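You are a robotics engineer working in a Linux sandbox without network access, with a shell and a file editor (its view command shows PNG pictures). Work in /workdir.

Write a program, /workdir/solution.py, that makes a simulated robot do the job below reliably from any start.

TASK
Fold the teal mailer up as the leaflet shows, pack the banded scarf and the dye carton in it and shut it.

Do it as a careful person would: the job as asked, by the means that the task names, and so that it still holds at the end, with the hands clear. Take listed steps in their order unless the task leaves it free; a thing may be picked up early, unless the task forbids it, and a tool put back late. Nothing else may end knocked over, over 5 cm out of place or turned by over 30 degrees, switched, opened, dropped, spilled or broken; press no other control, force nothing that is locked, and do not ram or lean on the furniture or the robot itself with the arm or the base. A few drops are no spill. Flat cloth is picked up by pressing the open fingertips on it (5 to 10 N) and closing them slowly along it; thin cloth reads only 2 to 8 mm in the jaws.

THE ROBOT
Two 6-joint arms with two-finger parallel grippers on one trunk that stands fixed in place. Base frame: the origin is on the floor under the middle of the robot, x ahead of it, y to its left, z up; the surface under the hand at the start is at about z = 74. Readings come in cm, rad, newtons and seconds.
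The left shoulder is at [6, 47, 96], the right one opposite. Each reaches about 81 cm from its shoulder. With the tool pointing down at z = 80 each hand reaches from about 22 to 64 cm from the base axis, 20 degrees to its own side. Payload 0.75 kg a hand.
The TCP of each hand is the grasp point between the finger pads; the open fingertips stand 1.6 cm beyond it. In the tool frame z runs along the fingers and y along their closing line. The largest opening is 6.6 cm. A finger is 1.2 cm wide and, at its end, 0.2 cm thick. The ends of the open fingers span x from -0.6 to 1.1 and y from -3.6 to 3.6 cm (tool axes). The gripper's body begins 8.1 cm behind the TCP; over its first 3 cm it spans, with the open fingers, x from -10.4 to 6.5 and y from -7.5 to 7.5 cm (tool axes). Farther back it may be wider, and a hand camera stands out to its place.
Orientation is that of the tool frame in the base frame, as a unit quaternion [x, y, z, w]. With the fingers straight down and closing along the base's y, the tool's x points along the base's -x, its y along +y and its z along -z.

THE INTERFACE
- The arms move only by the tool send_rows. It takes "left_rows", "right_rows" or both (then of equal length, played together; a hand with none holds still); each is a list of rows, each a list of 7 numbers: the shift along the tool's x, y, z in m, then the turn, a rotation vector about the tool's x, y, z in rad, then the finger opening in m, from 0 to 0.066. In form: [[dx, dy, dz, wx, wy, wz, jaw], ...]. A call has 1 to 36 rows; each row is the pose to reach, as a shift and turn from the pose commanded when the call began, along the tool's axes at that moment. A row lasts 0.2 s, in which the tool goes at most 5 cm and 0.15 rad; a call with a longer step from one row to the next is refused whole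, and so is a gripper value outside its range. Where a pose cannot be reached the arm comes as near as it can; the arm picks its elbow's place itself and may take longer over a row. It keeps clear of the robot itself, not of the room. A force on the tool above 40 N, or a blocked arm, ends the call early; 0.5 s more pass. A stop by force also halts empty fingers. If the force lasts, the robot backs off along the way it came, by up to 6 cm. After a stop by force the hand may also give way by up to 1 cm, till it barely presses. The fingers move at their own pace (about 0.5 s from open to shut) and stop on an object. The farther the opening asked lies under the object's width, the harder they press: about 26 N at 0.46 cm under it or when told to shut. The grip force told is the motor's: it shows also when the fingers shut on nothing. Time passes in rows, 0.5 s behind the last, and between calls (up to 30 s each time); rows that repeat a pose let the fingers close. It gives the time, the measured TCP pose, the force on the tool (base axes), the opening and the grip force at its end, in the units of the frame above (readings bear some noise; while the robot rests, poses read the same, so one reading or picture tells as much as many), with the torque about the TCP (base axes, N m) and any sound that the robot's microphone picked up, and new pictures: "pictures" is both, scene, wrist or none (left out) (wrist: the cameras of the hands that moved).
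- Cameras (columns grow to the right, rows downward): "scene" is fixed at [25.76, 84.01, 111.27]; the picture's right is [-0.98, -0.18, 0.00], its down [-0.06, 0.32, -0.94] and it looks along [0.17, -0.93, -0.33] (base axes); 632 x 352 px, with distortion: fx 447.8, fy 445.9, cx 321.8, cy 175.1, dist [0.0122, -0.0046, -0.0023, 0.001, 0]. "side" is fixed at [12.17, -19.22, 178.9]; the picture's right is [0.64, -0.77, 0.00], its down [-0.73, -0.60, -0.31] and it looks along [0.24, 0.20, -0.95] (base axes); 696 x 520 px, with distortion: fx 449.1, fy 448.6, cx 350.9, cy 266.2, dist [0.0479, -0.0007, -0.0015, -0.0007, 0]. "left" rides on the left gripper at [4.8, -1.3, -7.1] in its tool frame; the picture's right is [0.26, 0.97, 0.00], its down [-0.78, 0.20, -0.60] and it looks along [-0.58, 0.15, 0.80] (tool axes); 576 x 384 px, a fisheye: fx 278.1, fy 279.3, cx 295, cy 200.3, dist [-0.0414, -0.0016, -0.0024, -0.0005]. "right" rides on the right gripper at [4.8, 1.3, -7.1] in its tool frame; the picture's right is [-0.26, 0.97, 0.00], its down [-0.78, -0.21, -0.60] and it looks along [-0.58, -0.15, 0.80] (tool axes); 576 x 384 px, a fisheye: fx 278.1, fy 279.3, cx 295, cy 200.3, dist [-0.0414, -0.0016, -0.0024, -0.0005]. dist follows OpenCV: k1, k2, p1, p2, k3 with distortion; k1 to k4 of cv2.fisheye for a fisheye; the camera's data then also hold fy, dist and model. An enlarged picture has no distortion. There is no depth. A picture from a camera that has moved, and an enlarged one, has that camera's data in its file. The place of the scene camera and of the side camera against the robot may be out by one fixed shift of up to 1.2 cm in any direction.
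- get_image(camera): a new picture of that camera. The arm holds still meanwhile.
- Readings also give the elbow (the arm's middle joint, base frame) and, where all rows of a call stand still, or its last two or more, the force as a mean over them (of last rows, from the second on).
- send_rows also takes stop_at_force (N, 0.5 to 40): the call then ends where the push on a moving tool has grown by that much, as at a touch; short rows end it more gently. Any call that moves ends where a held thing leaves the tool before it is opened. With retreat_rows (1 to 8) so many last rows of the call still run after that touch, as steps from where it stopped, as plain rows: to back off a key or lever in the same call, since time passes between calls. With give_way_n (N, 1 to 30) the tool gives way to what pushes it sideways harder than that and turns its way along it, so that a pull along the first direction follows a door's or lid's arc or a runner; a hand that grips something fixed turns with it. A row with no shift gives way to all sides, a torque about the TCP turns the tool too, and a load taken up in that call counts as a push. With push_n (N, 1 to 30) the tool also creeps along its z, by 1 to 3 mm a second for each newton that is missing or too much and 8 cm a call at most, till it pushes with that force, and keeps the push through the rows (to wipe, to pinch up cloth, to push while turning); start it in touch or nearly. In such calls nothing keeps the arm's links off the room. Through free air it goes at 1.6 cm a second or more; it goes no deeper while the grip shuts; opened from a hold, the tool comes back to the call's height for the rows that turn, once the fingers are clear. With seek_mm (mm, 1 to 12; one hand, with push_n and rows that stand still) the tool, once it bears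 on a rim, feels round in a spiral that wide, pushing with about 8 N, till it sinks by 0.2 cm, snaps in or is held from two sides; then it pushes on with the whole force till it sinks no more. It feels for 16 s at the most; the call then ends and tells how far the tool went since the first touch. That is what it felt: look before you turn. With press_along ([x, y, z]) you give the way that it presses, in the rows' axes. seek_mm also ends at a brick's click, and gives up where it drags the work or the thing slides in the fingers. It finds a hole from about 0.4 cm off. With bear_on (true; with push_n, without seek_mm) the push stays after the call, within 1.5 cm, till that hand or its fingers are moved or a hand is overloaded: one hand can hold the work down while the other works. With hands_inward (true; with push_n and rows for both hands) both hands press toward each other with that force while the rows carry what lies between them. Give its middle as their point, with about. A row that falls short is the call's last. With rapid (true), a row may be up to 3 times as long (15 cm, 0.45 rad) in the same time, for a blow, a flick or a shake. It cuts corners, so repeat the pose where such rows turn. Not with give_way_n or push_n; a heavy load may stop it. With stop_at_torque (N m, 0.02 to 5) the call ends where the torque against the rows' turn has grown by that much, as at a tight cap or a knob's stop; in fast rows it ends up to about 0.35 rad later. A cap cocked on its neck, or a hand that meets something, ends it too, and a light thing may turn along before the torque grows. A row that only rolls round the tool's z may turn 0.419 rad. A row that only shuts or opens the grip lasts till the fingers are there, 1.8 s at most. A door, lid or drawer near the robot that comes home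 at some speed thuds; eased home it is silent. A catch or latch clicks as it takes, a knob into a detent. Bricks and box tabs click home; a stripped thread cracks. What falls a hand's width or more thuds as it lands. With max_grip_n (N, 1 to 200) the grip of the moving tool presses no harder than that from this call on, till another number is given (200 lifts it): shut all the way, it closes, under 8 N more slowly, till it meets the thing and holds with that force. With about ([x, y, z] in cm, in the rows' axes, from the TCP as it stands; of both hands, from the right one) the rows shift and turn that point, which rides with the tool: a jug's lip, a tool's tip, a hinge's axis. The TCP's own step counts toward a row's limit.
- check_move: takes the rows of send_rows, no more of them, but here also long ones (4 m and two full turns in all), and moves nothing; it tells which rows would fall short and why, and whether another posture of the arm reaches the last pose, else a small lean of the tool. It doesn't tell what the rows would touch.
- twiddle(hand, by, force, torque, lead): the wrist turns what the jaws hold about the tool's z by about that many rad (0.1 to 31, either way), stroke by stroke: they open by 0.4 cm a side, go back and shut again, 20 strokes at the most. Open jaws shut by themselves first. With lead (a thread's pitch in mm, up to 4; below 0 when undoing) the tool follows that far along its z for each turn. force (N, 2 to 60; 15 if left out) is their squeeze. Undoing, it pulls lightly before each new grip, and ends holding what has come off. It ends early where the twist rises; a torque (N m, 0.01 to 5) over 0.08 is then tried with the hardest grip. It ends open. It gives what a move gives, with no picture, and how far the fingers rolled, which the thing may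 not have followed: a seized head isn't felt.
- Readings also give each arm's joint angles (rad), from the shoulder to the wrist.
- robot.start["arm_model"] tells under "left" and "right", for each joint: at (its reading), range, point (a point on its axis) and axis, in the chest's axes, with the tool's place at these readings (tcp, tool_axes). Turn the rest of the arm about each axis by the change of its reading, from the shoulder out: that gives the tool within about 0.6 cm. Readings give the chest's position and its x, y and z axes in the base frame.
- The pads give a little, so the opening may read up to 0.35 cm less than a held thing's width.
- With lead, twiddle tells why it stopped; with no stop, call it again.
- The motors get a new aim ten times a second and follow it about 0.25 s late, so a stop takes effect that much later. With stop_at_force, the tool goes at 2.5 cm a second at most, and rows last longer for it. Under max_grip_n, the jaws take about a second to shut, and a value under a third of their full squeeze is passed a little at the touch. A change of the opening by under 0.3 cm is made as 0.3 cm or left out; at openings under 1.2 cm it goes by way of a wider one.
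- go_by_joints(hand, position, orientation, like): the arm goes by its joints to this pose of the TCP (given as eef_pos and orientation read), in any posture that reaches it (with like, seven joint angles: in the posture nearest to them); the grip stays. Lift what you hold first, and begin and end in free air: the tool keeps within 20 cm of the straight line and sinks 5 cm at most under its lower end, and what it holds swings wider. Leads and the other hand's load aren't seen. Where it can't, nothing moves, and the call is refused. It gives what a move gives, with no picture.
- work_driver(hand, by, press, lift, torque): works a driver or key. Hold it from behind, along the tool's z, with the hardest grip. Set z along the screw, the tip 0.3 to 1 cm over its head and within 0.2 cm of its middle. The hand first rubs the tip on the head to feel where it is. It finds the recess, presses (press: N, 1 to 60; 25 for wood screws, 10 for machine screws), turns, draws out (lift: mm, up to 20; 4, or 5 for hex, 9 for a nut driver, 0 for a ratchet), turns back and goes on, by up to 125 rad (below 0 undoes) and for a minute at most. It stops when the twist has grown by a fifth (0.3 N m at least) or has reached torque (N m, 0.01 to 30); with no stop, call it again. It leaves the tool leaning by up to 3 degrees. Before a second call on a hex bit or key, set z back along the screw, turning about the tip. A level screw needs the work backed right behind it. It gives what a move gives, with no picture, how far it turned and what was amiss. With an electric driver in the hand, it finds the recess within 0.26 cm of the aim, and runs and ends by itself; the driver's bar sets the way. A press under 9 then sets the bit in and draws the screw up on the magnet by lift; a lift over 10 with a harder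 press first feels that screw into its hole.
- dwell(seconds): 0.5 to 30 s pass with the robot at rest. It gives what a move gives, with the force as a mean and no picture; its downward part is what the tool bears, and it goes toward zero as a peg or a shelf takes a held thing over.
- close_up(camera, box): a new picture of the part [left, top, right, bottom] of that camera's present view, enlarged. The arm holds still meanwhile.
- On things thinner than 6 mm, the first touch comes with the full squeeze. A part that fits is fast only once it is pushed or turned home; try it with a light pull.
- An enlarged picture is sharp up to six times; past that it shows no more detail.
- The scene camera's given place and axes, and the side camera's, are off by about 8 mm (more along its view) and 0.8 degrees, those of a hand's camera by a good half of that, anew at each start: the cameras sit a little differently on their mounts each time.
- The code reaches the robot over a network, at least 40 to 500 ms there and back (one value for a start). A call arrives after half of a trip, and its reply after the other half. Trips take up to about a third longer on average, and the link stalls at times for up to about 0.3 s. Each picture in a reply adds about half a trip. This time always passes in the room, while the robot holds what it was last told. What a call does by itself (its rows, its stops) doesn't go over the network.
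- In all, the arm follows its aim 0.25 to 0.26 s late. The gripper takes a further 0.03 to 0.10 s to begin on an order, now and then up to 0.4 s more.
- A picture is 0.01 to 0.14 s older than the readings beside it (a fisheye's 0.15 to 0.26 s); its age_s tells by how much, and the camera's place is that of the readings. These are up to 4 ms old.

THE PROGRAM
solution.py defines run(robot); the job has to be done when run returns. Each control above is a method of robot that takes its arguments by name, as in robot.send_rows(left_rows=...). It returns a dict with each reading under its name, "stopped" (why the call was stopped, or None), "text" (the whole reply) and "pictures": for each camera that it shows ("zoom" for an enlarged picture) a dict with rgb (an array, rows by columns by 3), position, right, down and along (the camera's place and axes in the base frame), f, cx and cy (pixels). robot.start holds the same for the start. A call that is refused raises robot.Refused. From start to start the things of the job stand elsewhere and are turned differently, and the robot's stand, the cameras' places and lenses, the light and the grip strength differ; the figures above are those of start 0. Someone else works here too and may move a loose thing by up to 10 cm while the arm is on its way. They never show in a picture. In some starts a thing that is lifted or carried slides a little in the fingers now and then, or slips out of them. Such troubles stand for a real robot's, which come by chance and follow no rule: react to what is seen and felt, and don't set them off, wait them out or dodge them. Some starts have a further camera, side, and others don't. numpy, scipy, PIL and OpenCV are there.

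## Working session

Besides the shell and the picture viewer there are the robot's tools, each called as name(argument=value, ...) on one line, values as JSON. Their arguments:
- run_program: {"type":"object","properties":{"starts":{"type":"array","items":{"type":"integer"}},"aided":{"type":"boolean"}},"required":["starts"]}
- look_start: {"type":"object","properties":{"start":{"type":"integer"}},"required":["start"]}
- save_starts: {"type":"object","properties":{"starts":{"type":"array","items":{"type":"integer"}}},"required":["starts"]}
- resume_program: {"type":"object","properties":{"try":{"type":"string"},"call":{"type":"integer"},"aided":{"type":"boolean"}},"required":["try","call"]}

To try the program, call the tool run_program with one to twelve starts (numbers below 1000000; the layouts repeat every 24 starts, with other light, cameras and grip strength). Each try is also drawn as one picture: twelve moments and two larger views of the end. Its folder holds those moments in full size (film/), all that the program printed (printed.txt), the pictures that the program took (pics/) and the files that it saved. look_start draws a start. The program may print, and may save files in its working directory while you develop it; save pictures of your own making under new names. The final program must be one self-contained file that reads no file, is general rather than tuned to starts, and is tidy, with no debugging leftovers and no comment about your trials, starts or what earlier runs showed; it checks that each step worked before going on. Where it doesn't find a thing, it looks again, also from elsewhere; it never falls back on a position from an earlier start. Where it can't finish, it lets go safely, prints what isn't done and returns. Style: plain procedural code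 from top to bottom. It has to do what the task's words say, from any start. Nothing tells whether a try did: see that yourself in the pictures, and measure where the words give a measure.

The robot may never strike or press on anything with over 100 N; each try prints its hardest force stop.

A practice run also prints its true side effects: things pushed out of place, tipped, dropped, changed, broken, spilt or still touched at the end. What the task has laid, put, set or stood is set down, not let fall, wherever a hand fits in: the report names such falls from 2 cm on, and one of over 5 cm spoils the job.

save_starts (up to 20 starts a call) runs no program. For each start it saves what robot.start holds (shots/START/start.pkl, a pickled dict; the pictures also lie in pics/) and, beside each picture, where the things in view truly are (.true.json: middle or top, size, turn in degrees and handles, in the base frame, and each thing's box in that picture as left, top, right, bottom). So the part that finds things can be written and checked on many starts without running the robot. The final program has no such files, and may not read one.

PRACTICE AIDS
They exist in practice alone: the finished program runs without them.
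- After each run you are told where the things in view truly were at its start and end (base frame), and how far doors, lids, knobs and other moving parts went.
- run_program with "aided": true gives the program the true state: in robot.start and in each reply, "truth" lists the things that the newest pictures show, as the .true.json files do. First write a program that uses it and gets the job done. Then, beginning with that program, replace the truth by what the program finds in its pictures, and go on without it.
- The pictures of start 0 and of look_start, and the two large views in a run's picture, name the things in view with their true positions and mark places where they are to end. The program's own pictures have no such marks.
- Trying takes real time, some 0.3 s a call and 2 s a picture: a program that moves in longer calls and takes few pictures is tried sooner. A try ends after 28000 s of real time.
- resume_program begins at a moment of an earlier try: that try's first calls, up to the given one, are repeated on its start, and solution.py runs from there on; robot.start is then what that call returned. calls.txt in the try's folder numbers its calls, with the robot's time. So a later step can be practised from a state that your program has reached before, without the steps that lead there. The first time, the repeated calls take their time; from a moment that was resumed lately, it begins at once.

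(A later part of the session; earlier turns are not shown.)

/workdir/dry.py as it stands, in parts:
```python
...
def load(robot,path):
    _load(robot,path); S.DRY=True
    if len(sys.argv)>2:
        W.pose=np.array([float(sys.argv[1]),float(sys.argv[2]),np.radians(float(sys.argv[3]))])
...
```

```bash
cd /workdir && cat exp/e16.py && cat plan.py p1.py && cat dry.py build.sh
```

```text
def see(tag,h='left',s=0,upd=True):
    look(tag,h,s,upd=upd,cams=['scene','side'])
    for n,t in truth().items() if upd else ():
        if 'now' in t:
            k=n.replace(' wall top',' top').replace(' wall','').replace('lid wing','wing').replace('lid tuck','tuck').replace('tuck flap','tuck')
            if k in PANELS: W.angle[k]=t['now']
            else: print('??',n)
def back1():
    h='left'
    hold('right',(5.5,-2.5),(152,25,152),OPEN)
    L=(0,12,90)
    c=catch_edge(h,'left wing',18.2,5.3,L,1)
    play({h:[c]+[on_flap('left wing',a,18.2,5.3,L,6.0,1,bear=4,gap=0) for a in (10,20,30)]},speed=0.5)
    play({h:[on_flap('left wing',30,18.2,5.7,L,6.0,1,gap=0),on_flap('left wing',26,18.2,6.6,L,6.0,1,gap=0)]},speed=1); W.angle['left wing']=6; see('wing')
    L=(0,57,90)
    fly(left=[spot((-15.2,18.15,1.7),L,OPEN,1)])
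    play({h:[spot((-14.6,18.15,0.6),L,OPEN,1)]},free=True,speed=0.6)
    play({h:[spot((-14.6,18.15,0.12),L,OPEN,1,(0,0,-1.5)),spot((-12,18.15,0.12),L,OPEN,1,(0,0,-1.5)),spot((-8.8,17.65,0.3),L,OPEN,1)]},speed=0.7)
    P=[(10,-7.3,11.5,(0,65,79)),(25,-7,10,(-5,77,60)),(45,-7,8.5,(-11,79,35)),(70,-7,7,(-13,79,14)),(85,-7,6.2,(-14,76,7)),(100,-7,5.6,(-14,73,0))]
    play({h:[on_flap('back',a,x,r,l,OPEN,1) for a,x,r,l in P]},speed=1.5,hold=5); see('up',upd=False)
    play({h:[on_flap('back',a,-7,5.6,l,OPEN,1) for a,l in ((70,(-13,79,14)),(42,(-11,79,35)))]+[on_flap('back',42,-18,5.8,(-11,79,35),OPEN,1)]},speed=1.5); W.angle['back']=50; see('back1')
    fly(left=[spot((-20,0,12),(0,45,35),OPEN,1)])
    let_go('right')
def front1():
    h='left'
    hold('right',(7.5,0.5),(180,30,-90))
    drag('right',W.pose+[38-W.pose[0],0,0]); see('dragged','right')
    L=(90,9,0)
    c=catch_edge(h,'front',-6,6.2,L,-1); say(f"bite gf {W.reply[h+'_finger_force']}",h,-1)
    P=[(10,6.2,4),(20,6.2,4),(35,6.2,3),(50,6.15,2),(65,5.9,0),(80,5.5,0),(100,5.3,0)]
    for part in (P[:3],P[3:]):
        play({h:[c]*(len(part)==3)+[on_flap('front',a,-6,r,L,6.0,-1,bear=b,gap=0) for a,r,b in part]},speed=0.7,hold=2); see('f',s=-1,upd=False)
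    play({h:[on_flap('front',70,-6,6.0,L,6.0,-1),on_flap('front',40,-6,7.0,L,6.0,-1),spot((-6,-11.5,8),L,6.0,-1)]},speed=1.5); W.angle['front']=50; see('front1')
    let_go('right')
def front2():
    h='left'
    hold('right',(18,0),(-150,27,30),OPEN,12); see('held','right')
    a0=W.angle['front']; L=(90,20,0)
    fly(left=[on_flap('front',a0-8,0,7.2,L,6.0,-1)])
    P=[(a0,6.3,0,0),(65,5.9,1,0),(85,5.4,2,1),(105,5.3,3,3),(125,5.3,3,3),(140,5.3,3,2),(153,5.3,3,2)]
    for part in (P[:4],P[4:]):
        play({h:[on_flap('front',a,0,r,L,6.0,-1,n,b) for a,r,n,b in part]},speed=1,hold=2); see('f',s=-1,upd=False)
    robot=W.robot; robot.dwell(seconds=4)
    play({h:[on_flap('front',a,0,5.5,L,6.0,-1) for a in (150,130,110,90,75)]+[spot((0,-8,9),L,6.0,-1)]},speed=1.5); W.angle['front']=87; see('front2')
    fly(left=[spot((-18,-5,12),(0,45,35),OPEN,1)])
def back2():
    h='left'; a0=W.angle['back']; L=(-11,79,35)
    fly(left=[on_flap('back',a0-8,-19,5.8,L,OPEN,1)])
    play({h:[on_flap('back',a0-8,-7.3,5.6,L,OPEN,1)]},speed=2)
    P=[(70,(-25,76,5),1,1),(90,(-40,70,-28),2,3),(110,(-60,60,-58),3,4),(130,(-63,60,-60),3,3),(152,(-68,58,-62),3,2)]
    for part in (P[:3],P[3:]):
        play({h:[on_flap('back',a,-7.3,5.4,l,OPEN,1,n,b) for a,l,n,b in part]},speed=1,hold=2); see('b',s=1,upd=False)
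    W.robot.dwell(seconds=4)
    play({h:[on_flap('back',a,-7.3,5.5,l,OPEN,1) for a,l,n,b in P[::-1]]+[on_flap('back',70,-19,5.6,P[0][1],OPEN,1)]},speed=1.5); W.angle['back']=87; see('back2')
def run(robot):
  try:
    load_state(robot,'/workdir/runs/023_start7/cal.state'); take_readings(robot.start)
    back1(); save_state('back1'); front1(); save_state('front1'); front2(); save_state('front2'); back2(); save_state('back2')
  finally: pickle.dump((robot.start,LOG),open('log.pkl','wb'))
"""orientation planner: DP over (az,tilt,housing) for given tip keyframes"""
from chk import *
from scipy.spatial.transform import Rotation as Ro
S=load()
G=np.array([(a,t,h) for t in np.arange(0,91,7.5) for a in (range(-180,180,15) if t else [0]) for h in range(-180,180,15)])
RG=np.array([S.lean(*g) for g in G]); QG=Ro.from_matrix(RG).as_quat()
FC=loft([(1.6,-0.11,0.87,0,0.21),(-2.3,-1.5,1.66,0.38,1.87),(-3.6,-2.0,2.9,0.5,2.3),(-4.9,-2.5,2.9,0.6,2.4),(-5.4,-1.9,2.0,0.65,2.3),(-8.1,-1.9,2.0,0.9,2.2)],0.9)
def thin(P,d):
    _,i=np.unique(np.round(P/d),axis=0,return_index=True); return P[i]
FC=thin(FC,0.7); FC=np.vstack([FC,S.finger_corners(0,1)[:4]])
BC={k:thin(v,1.9) for k,v in BODY.items()}
BOTH=False
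def ik(hand,p,R):
    s=S.SIDE[hand]; w=p-19.97*R[:,:,2]-[6,-47*s,96]; a=np.arctan2(w[:,1],w[:,0]); r=np.hypot(w[:,0],w[:,1]); d=np.hypot(r,w[:,2]); L1=30.585; L2=30
    al=np.arccos(np.clip((L1**2+d**2-L2**2)/(2*L1*d),-1,1)); be=np.arccos(np.clip((L1**2+L2**2-d**2)/(2*L1*L2),-1,1))
    up=np.arctan2(r,w[:,2])-al; q2=up-0.196; q23=up+np.pi-be; q3=q23-q2
    M=Ro.from_euler('ZY',np.c_[a,q23]).as_matrix().transpose(0,2,1)@R
    q5=np.arccos(np.clip(M[:,2,2],-1,1)); q4=np.arctan2(M[:,1,2],M[:,0,2]); q6=np.arctan2(M[:,2,1],-M[:,2,0]); wr=lambda x:(x+np.pi)%(2*np.pi)-np.pi
    A=np.degrees(np.c_[s*a,q2,q3,s*q4,q5,s*q6]); B=np.degrees(np.c_[s*a,q2,q3,s*wr(q4+np.pi),-q5,s*wr(q6+np.pi)])
    return A,B,d
def ok(q,d): return (d<59.6)&(q[:,1]>-98)&(q[:,1]<67)&(q[:,2]<172)&(abs(q[:,3])<165)&(q[:,4]>-98)&(q[:,4]<118)&(abs(q[:,4])>12)&(abs(q[:,5])<165)
def pdist(P,angle,skip=()):
    fr=S.panel_frames(angle); best=np.full(P.shape[:-1],9.,'f4'); who=np.zeros(P.shape[:-1],'i1')
    for k,n in enumerate(S.PANELS):
        if n in skip: continue
        R,t=fr[n]; q=(P-t.astype('f4'))@R.astype('f4'); h=np.abs(q[...,2]-0.15)-0.15; m=h<3
        ij=np.clip(np.round((q[m][:,:2]+50)*10).astype(int),0,999); d=sdf(S,n)[ij[:,1],ij[:,0]]; hm=h[m]
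        v=np.full(best.shape,9.,'f4'); v[m]=np.where((d<0)&(hm<0),np.maximum(d,hm),np.hypot(np.maximum(d,0),np.maximum(hm,0)))
        who[v<best]=k; best=np.minimum(best,v)
    who[P[...,2]<best]=len(S.PANELS); return np.minimum(best,P[...,2]),who
NAMES=[S.short(n) for n in S.PANELS]+['table','HAND','bench']
def body(R,p,jaw,point):
    T=np.vstack([(FC+[0,jaw/2,0])*[1,s,1] for s in (1,-1)]+list(BC.values())); return (T-point)@R.T+p
def grip_point(k): return np.array(k.get('point',[0.38,k.get('s',0)*(k['jaw']/2+0.1),1.6]))
def evaluate(k,R,stages,bm=1.5):
    jaw=k['jaw']; pt=grip_point(k)
    T=np.vstack([(FC+[0,jaw/2,0])*[1,s,1] for s in (1,-1)]+list(BC.values())); nf=2*len(FC)
    part=['f+']*len(FC)+['f-']*len(FC)+sum([[n]*len(v) for n,v in BC.items()],[])
    mg=np.r_[np.clip(0.16*(np.linalg.norm(T[:nf]-pt,axis=1)-2.2),-0.25,0.7),np.full(len(T)-nf,bm)]
    if k.get('both'): mg[:nf]=np.clip(0.16*(1.6-T[:nf,2]-2.2),-0.3,0.7)
    P=(np.einsum('nij,pj->npi',R,T-pt)+k['p']).astype('f4'); d,who=pdist(P,k['angle'],k.get('skip',())); sl=d-mg
    near=mg<0.15; sl[:,near]=np.where(sl[:,near]<0,3*sl[:,near],9); sl[:,:nf]*=np.where(sl[:,:nf]>0,2.5,1)
    if k.get('other') is not None:
        d2=cKDTree(k['other']).query(P[:,::3].reshape(-1,3),distance_upper_bound=6)[0].reshape(len(R),-1)-3
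        m=d2<sl[:,::3]; who[:,::3][m]=len(S.PANELS)+1; sl[:,::3]=np.minimum(sl[:,::3],d2)
    for st in stages:
        a=np.radians(st[2]); x=st[0]+np.cos(a)*P[...,0]-np.sin(a)*P[...,1]; b=np.hypot(np.maximum(x-18,0),np.maximum(P[...,2]-9,0))-1.5
        who[b<sl]=len(S.PANELS)+2; sl=np.minimum(sl,b)
    i=sl.argmin(1); n=np.arange(len(R)); return sl[n,i],[f'{part[a]}/{NAMES[b]}' for a,b in zip(i,who[n,i])]
def plan(hand,keys,stages,smooth=1.0,cap=1.0,maxrot=50,brief=False):
    prev=None; back=[]; info=[]
    for k in keys:
        idx=np.arange(len(G))
        if 'cons' in k: idx=idx[k['cons'](RG,G)]
        qs=[[],[]]; good=np.ones((2,len(idx)),bool)
        for st in stages:
            pose=np.array([st[0],st[1],np.radians(st[2])]); Rw=S.mailer_axes(pose)@RG[idx]; p=S.in_world(k['p'],pose)-Rw@grip_point(k)
            A,B,d=ik(hand,p,Rw); good&=[ok(A,d),ok(B,d)&BOTH]; qs[0].append(A); qs[1].append(B)
        use=good.any(0); sl=np.full(len(idx),-9.); why=np.array(['']*len(idx),object)
        if not use.any(): print('no IK',k['p']); return
        sl[use],why[use]=evaluate(k,RG[idx[use]],stages)
        b,j=np.nonzero(good&(sl>min(-1.0,sl.max()-1)))
        q=np.array(qs)[b,:,j]; cost=(cap-np.minimum(sl[j],cap))**2+np.minimum(sl[j],0)**2*8+np.maximum(0,25-abs(q[:,:,4]).min(1))**2/400+(k['pref'](RG[idx[j]],G[idx[j]]) if 'pref' in k else 0)
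        o=np.argsort(cost)[:2500]; j,q,cost=j[o],q[o],cost[o]
        if prev:
            ang=np.degrees(2*np.arccos(np.clip(abs(QG[idx[j]]@prev[0].T),0,1))); dq=np.max([abs(q[:,None,s,c]-prev[1][None,:,s,c]) for s in range(len(stages)) for c in (3,5)],0)
            tot=prev[2][None]+smooth*(ang/40)**2+50*(ang>maxrot)+(np.maximum(dq-45,0)/15)**2+50*(np.sign(q[:,None,0,4])!=np.sign(prev[1][None,:,0,4]))
            back.append(tot.argmin(1)); cost=cost+tot.min(1)
        prev=(QG[idx[j]],q,cost); info.append((idx[j],sl[j],why[j],q))
    i=prev[2].argmin(); cost=prev[2][i]; out=[]
    for n in range(len(keys)-1,-1,-1):
        out.append([x[i] for x in info[n]]); i=back[n-1][i] if n else 0
    show=list(zip(keys,out[::-1]))
    for k,(g,sl,why,q) in [min(show,key=lambda o:o[1][1])] if brief else show: print(f"  {k.get('tag',''):6s} p {np.round(k['p'],1)} lean{tuple(G[g].tolist())} slack {sl:.1f} {why} q456",*[x[3:].round().astype(int) for x in q])
    return [RG[o[0]] for o in out[::-1]]
def check(hand,keys,Rs,stages):
    for k,R in zip(keys,Rs):
        sl,why=evaluate(k,R[None],stages); o=''
        for st in stages:
            pose=np.array([st[0],st[1],np.radians(st[2])]); Rw=S.mailer_axes(pose)@R[None]; A,B,d=ik(hand,S.in_world(k['p'],pose)-Rw@grip_point(k),Rw); o+=f' | {A[0,3:].round().astype(int)} d{d[0]:.0f}'
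        print(f"  {k.get('tag',''):6s} p {np.round(k['p'],1)} slack {sl[0]:.1f} {why[0]}{o}")
def hand_pts(p,R,jaw,s=0): return body(R,np.array(p),jaw,np.array([0.38,s*(jaw/2+0.1),1.6]))
def onp(name,x,y,angle,z=0.0): return S.on_panel(name,np.array([x,y,z]),angle)
def outer_side(name,angle,deg=12):
    n=S.panel_frames(angle)[name][0][:,2]
    return lambda R,G:R[:,:,2]@n>np.sin(np.radians(deg))
def params(R):
    z=R[:,2]; t=np.degrees(np.arccos(-z[2])); az=np.degrees(np.arctan2(z[1],z[0])); M=S.lean(az,t,0).T@R
    return round(az),round(t),round(np.degrees(np.arctan2(-M[1,0],M[0,0])))
from plan import *
def H(hand,tag,ps,keys,ST,jaw=0):
  print(tag)
  for p in ps:
    for lo,hi in ((60,180),(-60,60),(-180,-60)):
      plan(hand,[dict(p=np.array([*p,0.3]),jaw=jaw,both=True,angle=a,cons=lambda R,G:(G[:,1]<50)&(G[:,2]>=lo)&(G[:,2]<hi),other=o) for a,o in keys],ST,smooth=100,cap=1.2,brief=True)
ST=[(39.5,10,-90),(39.5,20.5,-90)]
for ho,s in ((0,-1),(180,1)):
  L=[S.lean(148,16,ho),S.lean(140,23,ho)]
  check('right',[dict(p=np.array(p),jaw=6,s=s,angle={}) for p in ((7,-12.6,0),(7,-6.7,5.4))],L,ST)
  print(L[0][:,1],L[0][:,0])
  H('left','front',((3,2),(5,3)),[({'back':50,'front':0},hand_pts((7,-12,0),L[0],6,s)),({'back':50,'front':80},hand_pts((7,-6.7,5.4),L[1],6,s))],ST)
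H('right','ear',((6.5,4.5),(6.5,7.5)),[({},hand_pts((-14,8,0),S.lean(0,9,90),6,1))],[(34,10,-90),(33,20.5,-90)])
H('right','page',((6.5,0),),[({'back':90},hand_pts((-7,5.8,5.5),S.lean(-14,73,0),6.6,1))],[(34,10,-90),(33,20.5,-90)])
"""dry run of solution.py: python3 dry.py STATE [x y yaw]; prints IK trouble and clearances of free moves"""
import sys, pickle, numpy as np, types, os, traceback
from scipy.spatial.transform import Rotation
import chk
src=open('/workdir/solution.py').read(); S=types.ModuleType('S'); exec(compile(src,'solution.py','exec'),S.__dict__)
W=S.W
class Fake:
    class Refused(Exception): pass
    t=0
    def rep(s):
        r={'stopped':None,'clock':s.t,'pictures':{},'text':''}
        for h,a in W.arm.items():
            p,R=S.forward(a,a.q)[:2]; r.update({h+'_eef_pos':p.tolist(),h+'_orientation':Rotation.from_matrix(R).as_quat().tolist(),h+'_joint angles':np.insert(a.q,2,0).tolist(),h+'_force':[0,0,0],h+'_grip_width':a.jaw,h+'_finger_force':0})
        return r
    start=property(rep)
    def get_image(s,**k): return s.rep()
    def dwell(s,seconds): s.t+=seconds; return s.rep()
F=Fake()
def play(paths,speed=3.0,spin=0.11,hold=0,free=False,**k):
    where=' '.join(f'{f.name}:{f.lineno}' for f in traceback.extract_stack()[:-1] if f.filename=='solution.py' and f.name not in('run','fly'))
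    plans={}
    for h,p in paths.items():
        try: plans[h]=S.motor_rows(W.arm[h],S.densify(W.arm[h],p,speed,spin))
        except S.Stuck: print(where,h,'UNREACHABLE'); raise
    n=max(map(len,plans.values())); F.t+=(n+hold)*0.2+0.8; worst={}
    for i in range(n):
        for h,rows in plans.items():
            a=W.arm[h]; a.command,a.jaw,a.goal,a.force,q,a.way=rows[min(i,len(rows)-1)]; dq=np.degrees(abs(q-a.offset-a.q).max()); a.q=q-a.offset; qd=np.degrees(q)
            for key,v in (('dq',-dq if dq>22 else None),('q5',qd[4] if not 14<qd[4]<118 else None),('q6',-abs(qd[5]) if abs(qd[5])>166 else None),('q4',-abs(qd[3]) if abs(qd[3])>166 else None)):
                if v is not None: worst[h[0]+' '+key]=min(v,worst.get(h[0]+' '+key,999))
        if i%2 and i<n-1: continue
        for h in plans:
            a=W.arm[h]; o=W.arm['left' if h=='right' else 'right']
            for it in filter(None,chk.report(S,(*a.goal,a.jaw),W.angle,(*o.goal,o.jaw),lim=1.0,flim=0.2).split(', ')):
                key,v=it.split()
                if free or 'HAND' in key or 'bench' in key or 'table' in key: worst[h[0]+' '+key]=min(float(v),worst.get(h[0]+' '+key,99))
    if worst: print(where,'::',', '.join(f'{k} {v:.1f}' for k,v in worst.items()))
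    W.reply=F.rep(); return W.reply
S.play=play; S.see=S.say=S.look=S.save_state=S.fw=lambda *a,**k:None
_load=S.load_state
def load(robot,path):
    _load(robot,path); S.DRY=True
    if len(sys.argv)>2:
        W.pose=np.array([float(sys.argv[1]),float(sys.argv[2]),np.radians(float(sys.argv[3]))])
S.load_state=load
os.makedirs('/tmp/dry',exist_ok=True); os.chdir('/tmp/dry')
try: S.run(F)
except S.Stuck: traceback.print_exc(limit=-5)
print('time',round(F.t))
#!/bin/bash
# usage: build.sh exp.py
cd /workdir; cat src/[a-w]_*.py src/x_dev.py $1 > solution.py; python3 -c "import ast;ast.parse(open('solution.py').read())"
```

```bash
cd /workdir && ls pics | head -80; ls runs/028_start7 runs/028_start7/film; cat chk.py; cat exp/e19.py; cat mos.py
```

```text
all_scene.png
all_side.png
an1.png
blank_all.png
grip.png
leaf_all.png
rect0.png
t.png
runs/028_start7:
calls.txt
film
film.png
log.pkl
pics
printed.txt
solution.py

runs/028_start7/film:
00_65s.png
01_76s.png
02_86s.png
03_108s.png
04_121s.png
05_137s.png
06_155s.png
07_174s.png
08_194s.png
09_235s.png
10_262s.png
11_278s.png
"""offline clearance + IK checker"""
import numpy as np, cv2, pickle, types, glob
from scipy.spatial import cKDTree
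def load(extra=''):
    S=types.ModuleType('S'); exec(''.join(open(f).read() for f in sorted(glob.glob('/workdir/src/*.py')))+extra,S.__dict__); return S
def loft(secs,step=0.45):
    P=[]
    for (z0,*a),(z1,*b) in zip(secs,secs[1:]):
        for t in np.linspace(0,1,int(abs(z1-z0)/step)+2):
            x0,x1,y0,y1=np.array(a)*(1-t)+np.array(b)*t; z=z0+(z1-z0)*t
            xs=np.linspace(x0,x1,int((x1-x0)/step)+2); ys=np.linspace(y0,y1,int((y1-y0)/step)+2)
            P+=[(x,y,z) for i,x in enumerate(xs) for j,y in enumerate(ys) if t in(0,1) or i in(0,len(xs)-1) or j in(0,len(ys)-1)]
    return np.array(P)
FING=loft([(1.6,-0.11,0.87,0,0.21),(-2.3,-1.5,1.66,0.38,1.87),(-3.6,-2.0,2.9,0.5,2.3),(-4.9,-2.5,2.9,0.6,2.4),(-5.4,-1.9,2.0,0.65,2.3),(-8.1,-1.9,2.0,0.9,2.2)],0.35)
BODY={'rail':loft([(-8.1,-2.4,3.2,-7.3,7.3),(-10,-2.4,3.2,-7.3,7.3)],0.6),'motor':loft([(-10,-2.8,2.5,-2.2,2.2),(-21,-2.8,2.5,-2.5,2.5)],0.8),
 'housing':loft([(-9.0,-10.2,-7,-2.6,2.6),(-11,-10.4,-4.5,-2.6,2.6),(-13.5,-7,-2.8,-2.6,2.6)],0.7),'cam':loft([(-6.4,4.6,6.5,-2.3,2.3),(-8.6,3.2,6.5,-2.3,2.3)],0.6)}
def parts(p,R,jaw,f=None):
    d={k:v@R.T+p for k,v in BODY.items()}
    for s in (1,-1): d['f+' if s>0 else 'f-']=((FING+[0,jaw/2,0])*[1,s,1])@R.T+p
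    return d
_SDF={}
def sdf(S,name):
    if name not in _SDF:
        m=np.zeros((1000,1000),'u1'); cv2.fillPoly(m,[np.round((np.array(S.PANELS[name][3])+50)*10).astype('i4')],1)
        _SDF[name]=(cv2.distanceTransform(1-m,cv2.DIST_L2,0)-cv2.distanceTransform(m,cv2.DIST_L2,0))/10
    return _SDF[name]
def panel_dist(S,pts,name,fr):
    R,t=fr[name]; q=(pts-t)@R; ij=np.clip(np.round((q[:,:2]+50)*10).astype(int),0,999); d=sdf(S,name)[ij[:,1],ij[:,0]]; h=np.abs(q[:,2]-0.15)-0.15
    return np.where((d<0)&(h<0),np.maximum(d,h),np.hypot(np.maximum(d,0),np.maximum(h,0))).min()
def report(S,pose,angle,other=None,lim=0.8,flim=0.25):
    P=parts(*pose); fr=S.panel_frames(angle); out=[]
    for k,v in P.items():
        m=S.in_mailer(v); L=flim if k[0]=='f' else lim
        if m[:,2].min()<L and k[0]!='f': out.append(f'{k}/table {m[:,2].min():.1f}')
        b=np.hypot(np.maximum(v[:,0]-18,0),np.maximum(v[:,2]-83,0)).min()
        if b<2.5: out.append(f'{k}/bench {b:.1f}')
        for n in S.PANELS:
            d=panel_dist(S,m,n,fr)
            if d<L: out.append(f'{k}/{S.short(n)} {d:.1f}')
    if other is not None:
        d=cKDTree(np.vstack(list(parts(*other).values()))).query(np.vstack(list(P.values()))[::3])[0].min()
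        if d<4: out.append(f'HAND {d:.1f}')
    return ', '.join(out)
def draw(S,poses,angle,views=((0,89),(200,25),(-90,0),(180,0)),sc=7,size=(330,260),centre=(0,3,5)):
    fr=S.panel_frames(angle); ims=[]
    for az,el in views:
        az,el=np.radians([az if el<89 else -90,el]); e=np.array([np.cos(az)*np.cos(el),np.sin(az)*np.cos(el),np.sin(el)]); r=S.unit(np.cross([0,0,1],e)); u=np.cross(e,r)
        pr=lambda X:np.round(np.c_[size[0]/2+sc*(X-centre)@r,size[1]/2-sc*(X-centre)@u]).astype('i4')
        im=np.full((size[1],size[0],3),255,'u1')
        for pose in poses:
            for k,v in parts(*pose).items(): cv2.polylines(im,[cv2.convexHull(pr(S.in_mailer(v)))],True,(0,0,200) if k[0]=='f' else (90,90,90))
        for n,(R,t) in fr.items():
            o=np.array(S.PANELS[n][3]); cv2.polylines(im,[pr(np.c_[o,np.full(len(o),0.15)]@R.T+t)],True,(150,130,0))
        ims.append(im)
    return np.hstack(ims)
def setup(S,start=7,pose=(34,17,-90)):
    st=pickle.load(open(f'/workdir/shots/{start}/start.pkl','rb'))
    for h in S.HANDS: S.W.arm[h]=S.make_arm(st,h); S.W.arm[h].q=S.inverse(S.W.arm[h],np.array([36,-S.SIDE[h]*22,96.]),np.diag([-1.,1,-1]),S.W.arm[h].q)[0]; S.W.arm[h].goal=S.tool_pose(h)
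    S.W.pose=np.array([pose[0],pose[1],np.radians(pose[2])])
def walk(S,h,items,other=None,quiet=False):
    arm=S.W.arm[h]
    for tag,pose,angle in items:
        m5=9;dq=0;em=0
        for p,R,j,_ in S.densify(arm,[pose],2,0.1):
            q,e=S.inverse(arm,p,R,arm.q); dq=max(dq,abs(q-arm.q).max()); m5=min(m5,abs(q[4])); arm.q=q; em=max(em,e)
        arm.goal=pose[:2]; arm.jaw=pose[2]
        print(f'{h[0]} {tag:8s}',np.degrees(q).round().astype(int),f'q5>{np.degrees(m5):.0f} dq {np.degrees(dq):.0f}',f'MISS {em:.1f}' if em>0.05 else '',report(S,pose,angle,other))
def st(h,s):
    t=tip(h,s); return f"({t[1]:.2f},{t[2]:.2f} gf{W.reply[h+'_finger_force']:.1f})"
def fw(): return truth().get('front wall',{}).get('now')
def upd():
    if 'teal mailer' in truth():
        p=tpose(); p[2]=W.pose[2]+(p[2]-W.pose[2]+np.pi/2)%np.pi-np.pi/2; o=f' M{in_mailer([*p[:2],74])[:2]} {np.degrees(p[2]-W.pose[2]):.1f}'; W.pose[:]=p; return o
    return ''
def trial(tilt,down,bear,speed):
    h='left'; r=6.2; f=1; o=''; L=(90,tilt,180); X=-3
    def B(gap,height,d=0,b=0):
        p,rot,jaw,force=on_flap('front',0,X,r+gap,L,6.0,f,bear=b,gap=-height); return p,rot,jaw,force-d*UP
    fly(left=[B(0.8,2)]); play({h:[B(0.8,0.6)]},speed=0.7,free=True)
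    play({h:[B(0.8,0),B(0.8,0,down),B(0.4,0,down),B(0,0,down,bear)]},speed=0.3,pictures='wrist'); o+=st(h,f)+f' {fw()}'
    play({h:[B(0,0,0,bear)]+[on_flap('front',a,X,r,L,6.0,f,bear=bear,gap=0) for a in (10,)]},speed=speed,pictures='wrist'); o+=st(h,f)+f' {fw()}'
    play({h:[on_flap('front',10,X,r+0.3,L,6.0,f,gap=0),on_flap('front',10,X,r+1.2,L,6.0,f,gap=0)]},speed=0.7,pictures='wrist')
    print(tilt,down,bear,speed,o,'rest',fw(),upd())
def run(robot):
  try:
    load_state(robot,'/workdir/runs/026_start7/d.state'); take_readings(robot.start); W.angle={}
    drag('right',W.pose+[3.0,-3,0]); let_go('right'); look('m',cams=['right','side'])
    hold('right',(-2,3),(180,40,-170),0,12); look('m',cams=['right','side'])
    for a in [(9,4,8,.3),(9,10,8,.3),(18,4,8,.3),(18,10,8,.3),(30,4,8,.3),(30,10,8,.3),(18,4,8,1.2),(18,4,12,.3),(18,4,4,.3)]:
        trial(*a); trial(*a)
  finally: pickle.dump((robot.start,LOG),open('log.pkl','wb'))
import sys,cv2,numpy as np,glob
# usage: mos.py cols scale crop(x0,y0,x1,y1|-) files...
cols=int(sys.argv[1]); sc=float(sys.argv[2]); crop=sys.argv[3]; F=[f for a in sys.argv[4:] for f in sorted(glob.glob(a))]
ims=[]
for f in F:
    im=cv2.imread(f)
    if crop!='-': x0,y0,x1,y1=map(int,crop.split(',')); im=im[y0:y1,x0:x1]
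    im=cv2.resize(im,None,fx=sc,fy=sc,interpolation=cv2.INTER_AREA if sc<1 else cv2.INTER_CUBIC); cv2.putText(im,f.split('/')[-1][:-4],(2,12),0,0.45,(0,255,255),1); ims.append(im)
H=max(i.shape[0] for i in ims); Wd=max(i.shape[1] for i in ims)
ims=[cv2.copyMakeBorder(i,0,H-i.shape[0],0,Wd-i.shape[1],0) for i in ims]; ims+=[ims[0]*0]*(-len(ims)%cols)
cv2.imwrite('/workdir/pics/t.png',np.vstack([np.hstack(ims[k:k+cols]) for k in range(0,len(ims),cols)]))
```

View /workdir/start0/pics/000_side.png

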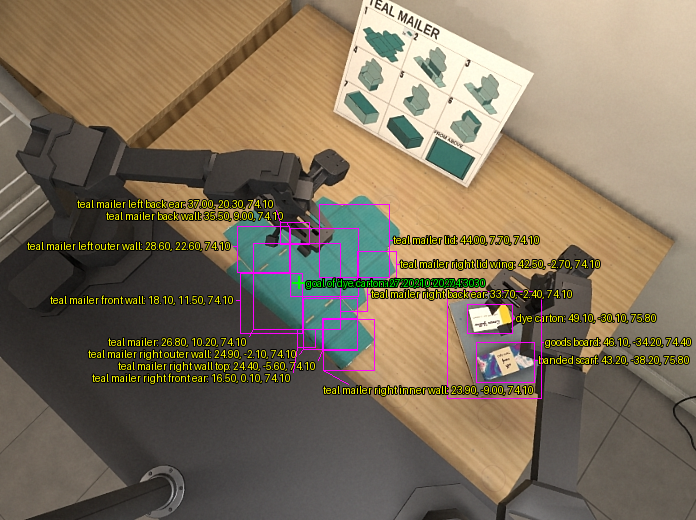

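View /workdir/pics/leaf_all.png

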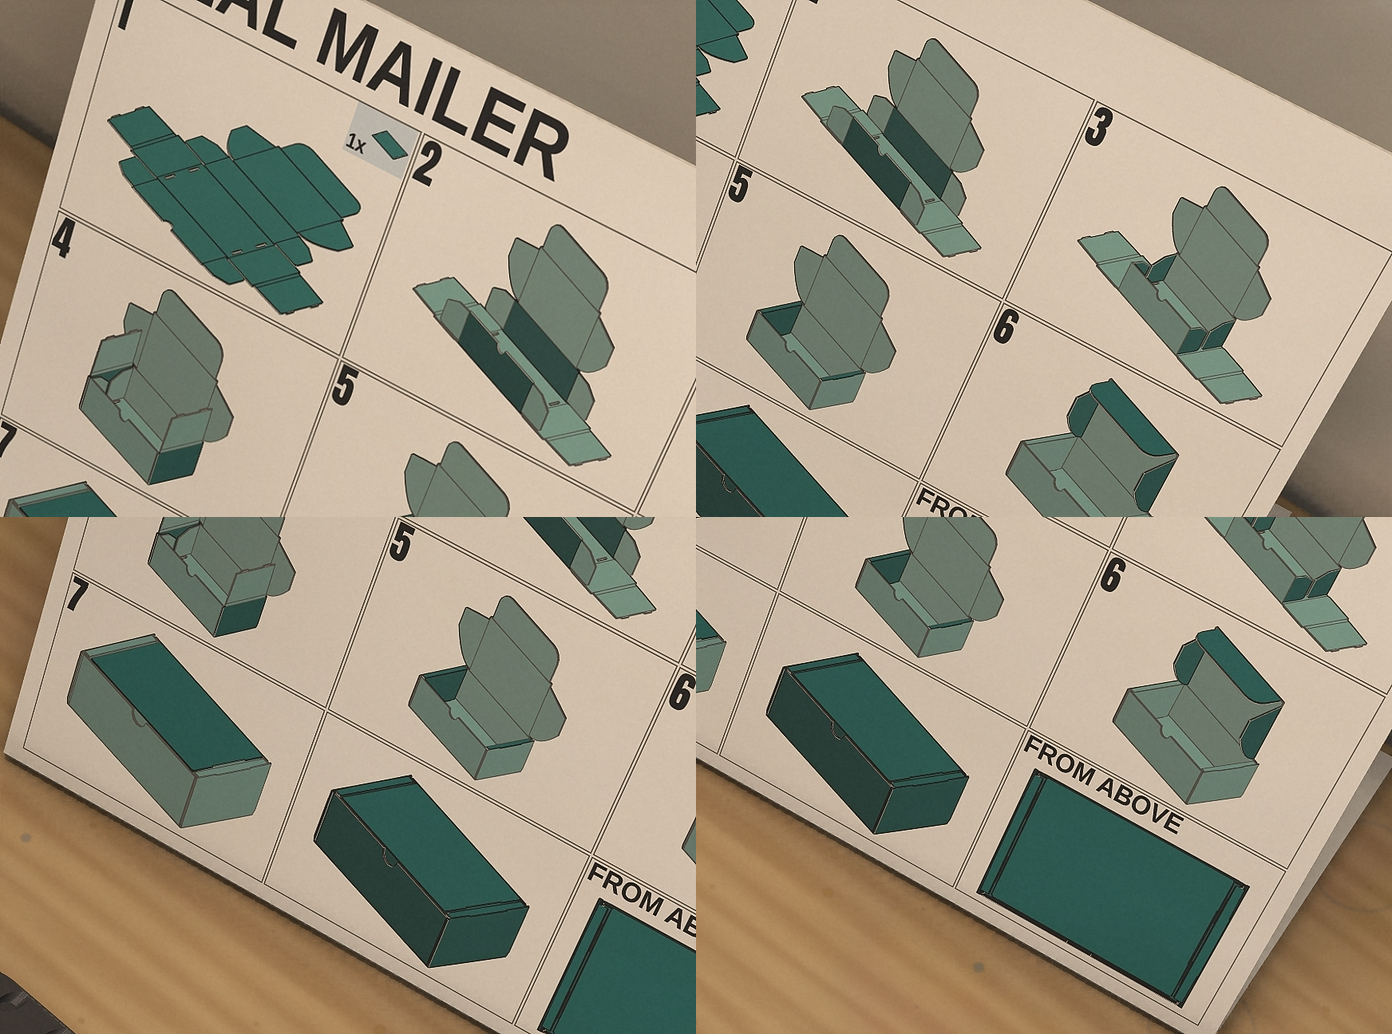

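```bash
cd /workdir && python3 -c "
import json,glob
t=json.load(open(glob.glob('shots/7/pics/*side.true.json')[0]))
for th in t['things']: print({k:v for k,v in th.items() if k not in ('box',)})
" | cut -c1-420; cat runs/023_start7/calls.txt | head -14 | cut -c1-150
```

```text
{'name': 'teal mailer', 'centre': [35.8, 9.8, 74.1], 'size': [18.6, 11.3, 0.3], 'yaw': -86.0, 'tilt': 0, 'foot_top_z': [74.0, 74.3]}
{'name': 'banded scarf', 'centre': [40.0, -25.9, 75.8], 'size': [11.4, 5.4, 1.9], 'yaw': 88.0, 'tilt': 0, 'foot_top_z': [74.9, 76.8]}
{'name': 'teal mailer inside', 'top': [36.2, 9.9, 74.3], 'size': [14.2, 8.6], 'yaw': -86.0}
{'name': 'dye carton', 'centre': [49.9, -26.9, 75.8], 'size': [9.0, 5.2, 1.8], 'yaw': 79.0, 'tilt': 0, 'foot_top_z': [74.9, 76.7]}
{'name': 'teal mailer left outer wall', 'centre': [34.9, 22.3, 74.1], 'moves': 'turns', 'axis': [1.0, 0.07, 0.0], 'pivot': [35.1, 19.1, 74.1], 'now': -0.0, 'shut_open': [90.0, 0.0]}
{'name': 'teal mailer left back ear', 'centre': [43.6, 21.9, 74.1], 'handles': [[43.1, 23.8, 74.1]], 'moves': 'turns', 'axis': [1.0, 0.07, 0.0], 'pivot': [44.0, 19.5, 74.1], 'now': 0.0, 'shut_open': [90.0, 0.0]}
{'name': 'teal mailer back wall', 'centre': [44.6, 10.5, 74.1], 'moves': 'turns', 'axis': [0.07, -1.0, 0.0], 'pivot': [41.4, 10.2, 74.1], 'now': -0.0, 'shut_open': [90.0, 0.0]}
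{'name': 'teal mailer left wall top', 'centre': [34.6, 25.8, 74.1], 'moves': 'turns', 'axis': [1.0, 0.07, 0.0], 'pivot': [34.6, 25.4, 74.1], 'now': 0.0, 'shut_open': [90.0, 0.0]}
{'name': 'teal mailer left front ear', 'centre': [26.3, 20.6, 74.1], 'handles': [[26.6, 22.6, 74.1]], 'moves': 'turns', 'axis': [1.0, 0.07, 0.0], 'pivot': [26.3, 18.1, 74.1], 'now': -0.0, 'shut_open': [90.0, 0.0]}
{'name': 'teal mailer front wall', 'centre': [27.1, 9.2, 74.1], 'moves': 'turns', 'axis': [-0.07, 1.0, 0.0], 'pivot': [30.2, 9.4, 74.1], 'now': 0.0, 'shut_open': [90.0, 0.0]}
{'name': 'teal mailer left inner wall', 'centre': [34.4, 29.2, 74.1], 'handles': [[34.2, 31.5, 74.1]], 'moves': 'turns', 'axis': [1.0, 0.07, 0.0], 'pivot': [34.6, 26.1, 74.1], 'now': 0.0, 'shut_open': [90.0, 0.0]}
{'name': 'teal mailer left lid wing', 'centre': [52.5, 21.6, 74.1], 'handles': [[53.4, 24.0, 74.1]], 'moves': 'turns', 'axis': [1.0, 0.07, 0.0], 'pivot': [52.4, 19.3, 74.1], 'now': 0.0, 'shut_open': [90.0, 0.0]}
{'name': 'teal mailer lid', 'centre': [53.2, 11.1, 74.1], 'moves': 'turns', 'axis': [0.07, -1.0, 0.0], 'pivot': [47.7, 10.7, 74.1], 'now': -0.0, 'shut_open': [90.0, 0.0]}
{'name': 'goods board', 'centre': [45.0, -26.4, 74.4], 'size': [16.0, 22.0, 0.9], 'yaw': 84.0, 'tilt': 0, 'foot_top_z': [74.0, 74.9]}
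{'name': 'teal mailer right back ear', 'centre': [45.3, -1.0, 74.1], 'handles': [[45.1, -3.0, 74.1]], 'moves': 'turns', 'axis': [-1.0, -0.07, 0.0], 'pivot': [45.3, 1.5, 74.1], 'now': 0.0, 'shut_open': [90.0, 0.0]}
{'name': 'teal mailer right outer wall', 'centre': [36.7, -2.6, 74.1], 'moves': 'turns', 'axis': [-1.0, -0.07, 0.0], 'pivot': [36.5, 0.5, 74.1], 'now': -0.0, 'shut_open': [90.0, 0.0]}
1 1.3 s go_by_joints
2 2.5 s go_by_joints
3 5.0 s send_rows
4 8.5 s send_rows
5 11.5 s send_rows
6 15.0 s send_rows
7 19.4 s send_rows
8 23.1 s send_rows
9 27.1 s send_rows
10 29.5 s send_rows
11 32.2 s send_rows
12 33.5 s send_rows
13 35.4 s send_rows
14 35.6 s get_image
```

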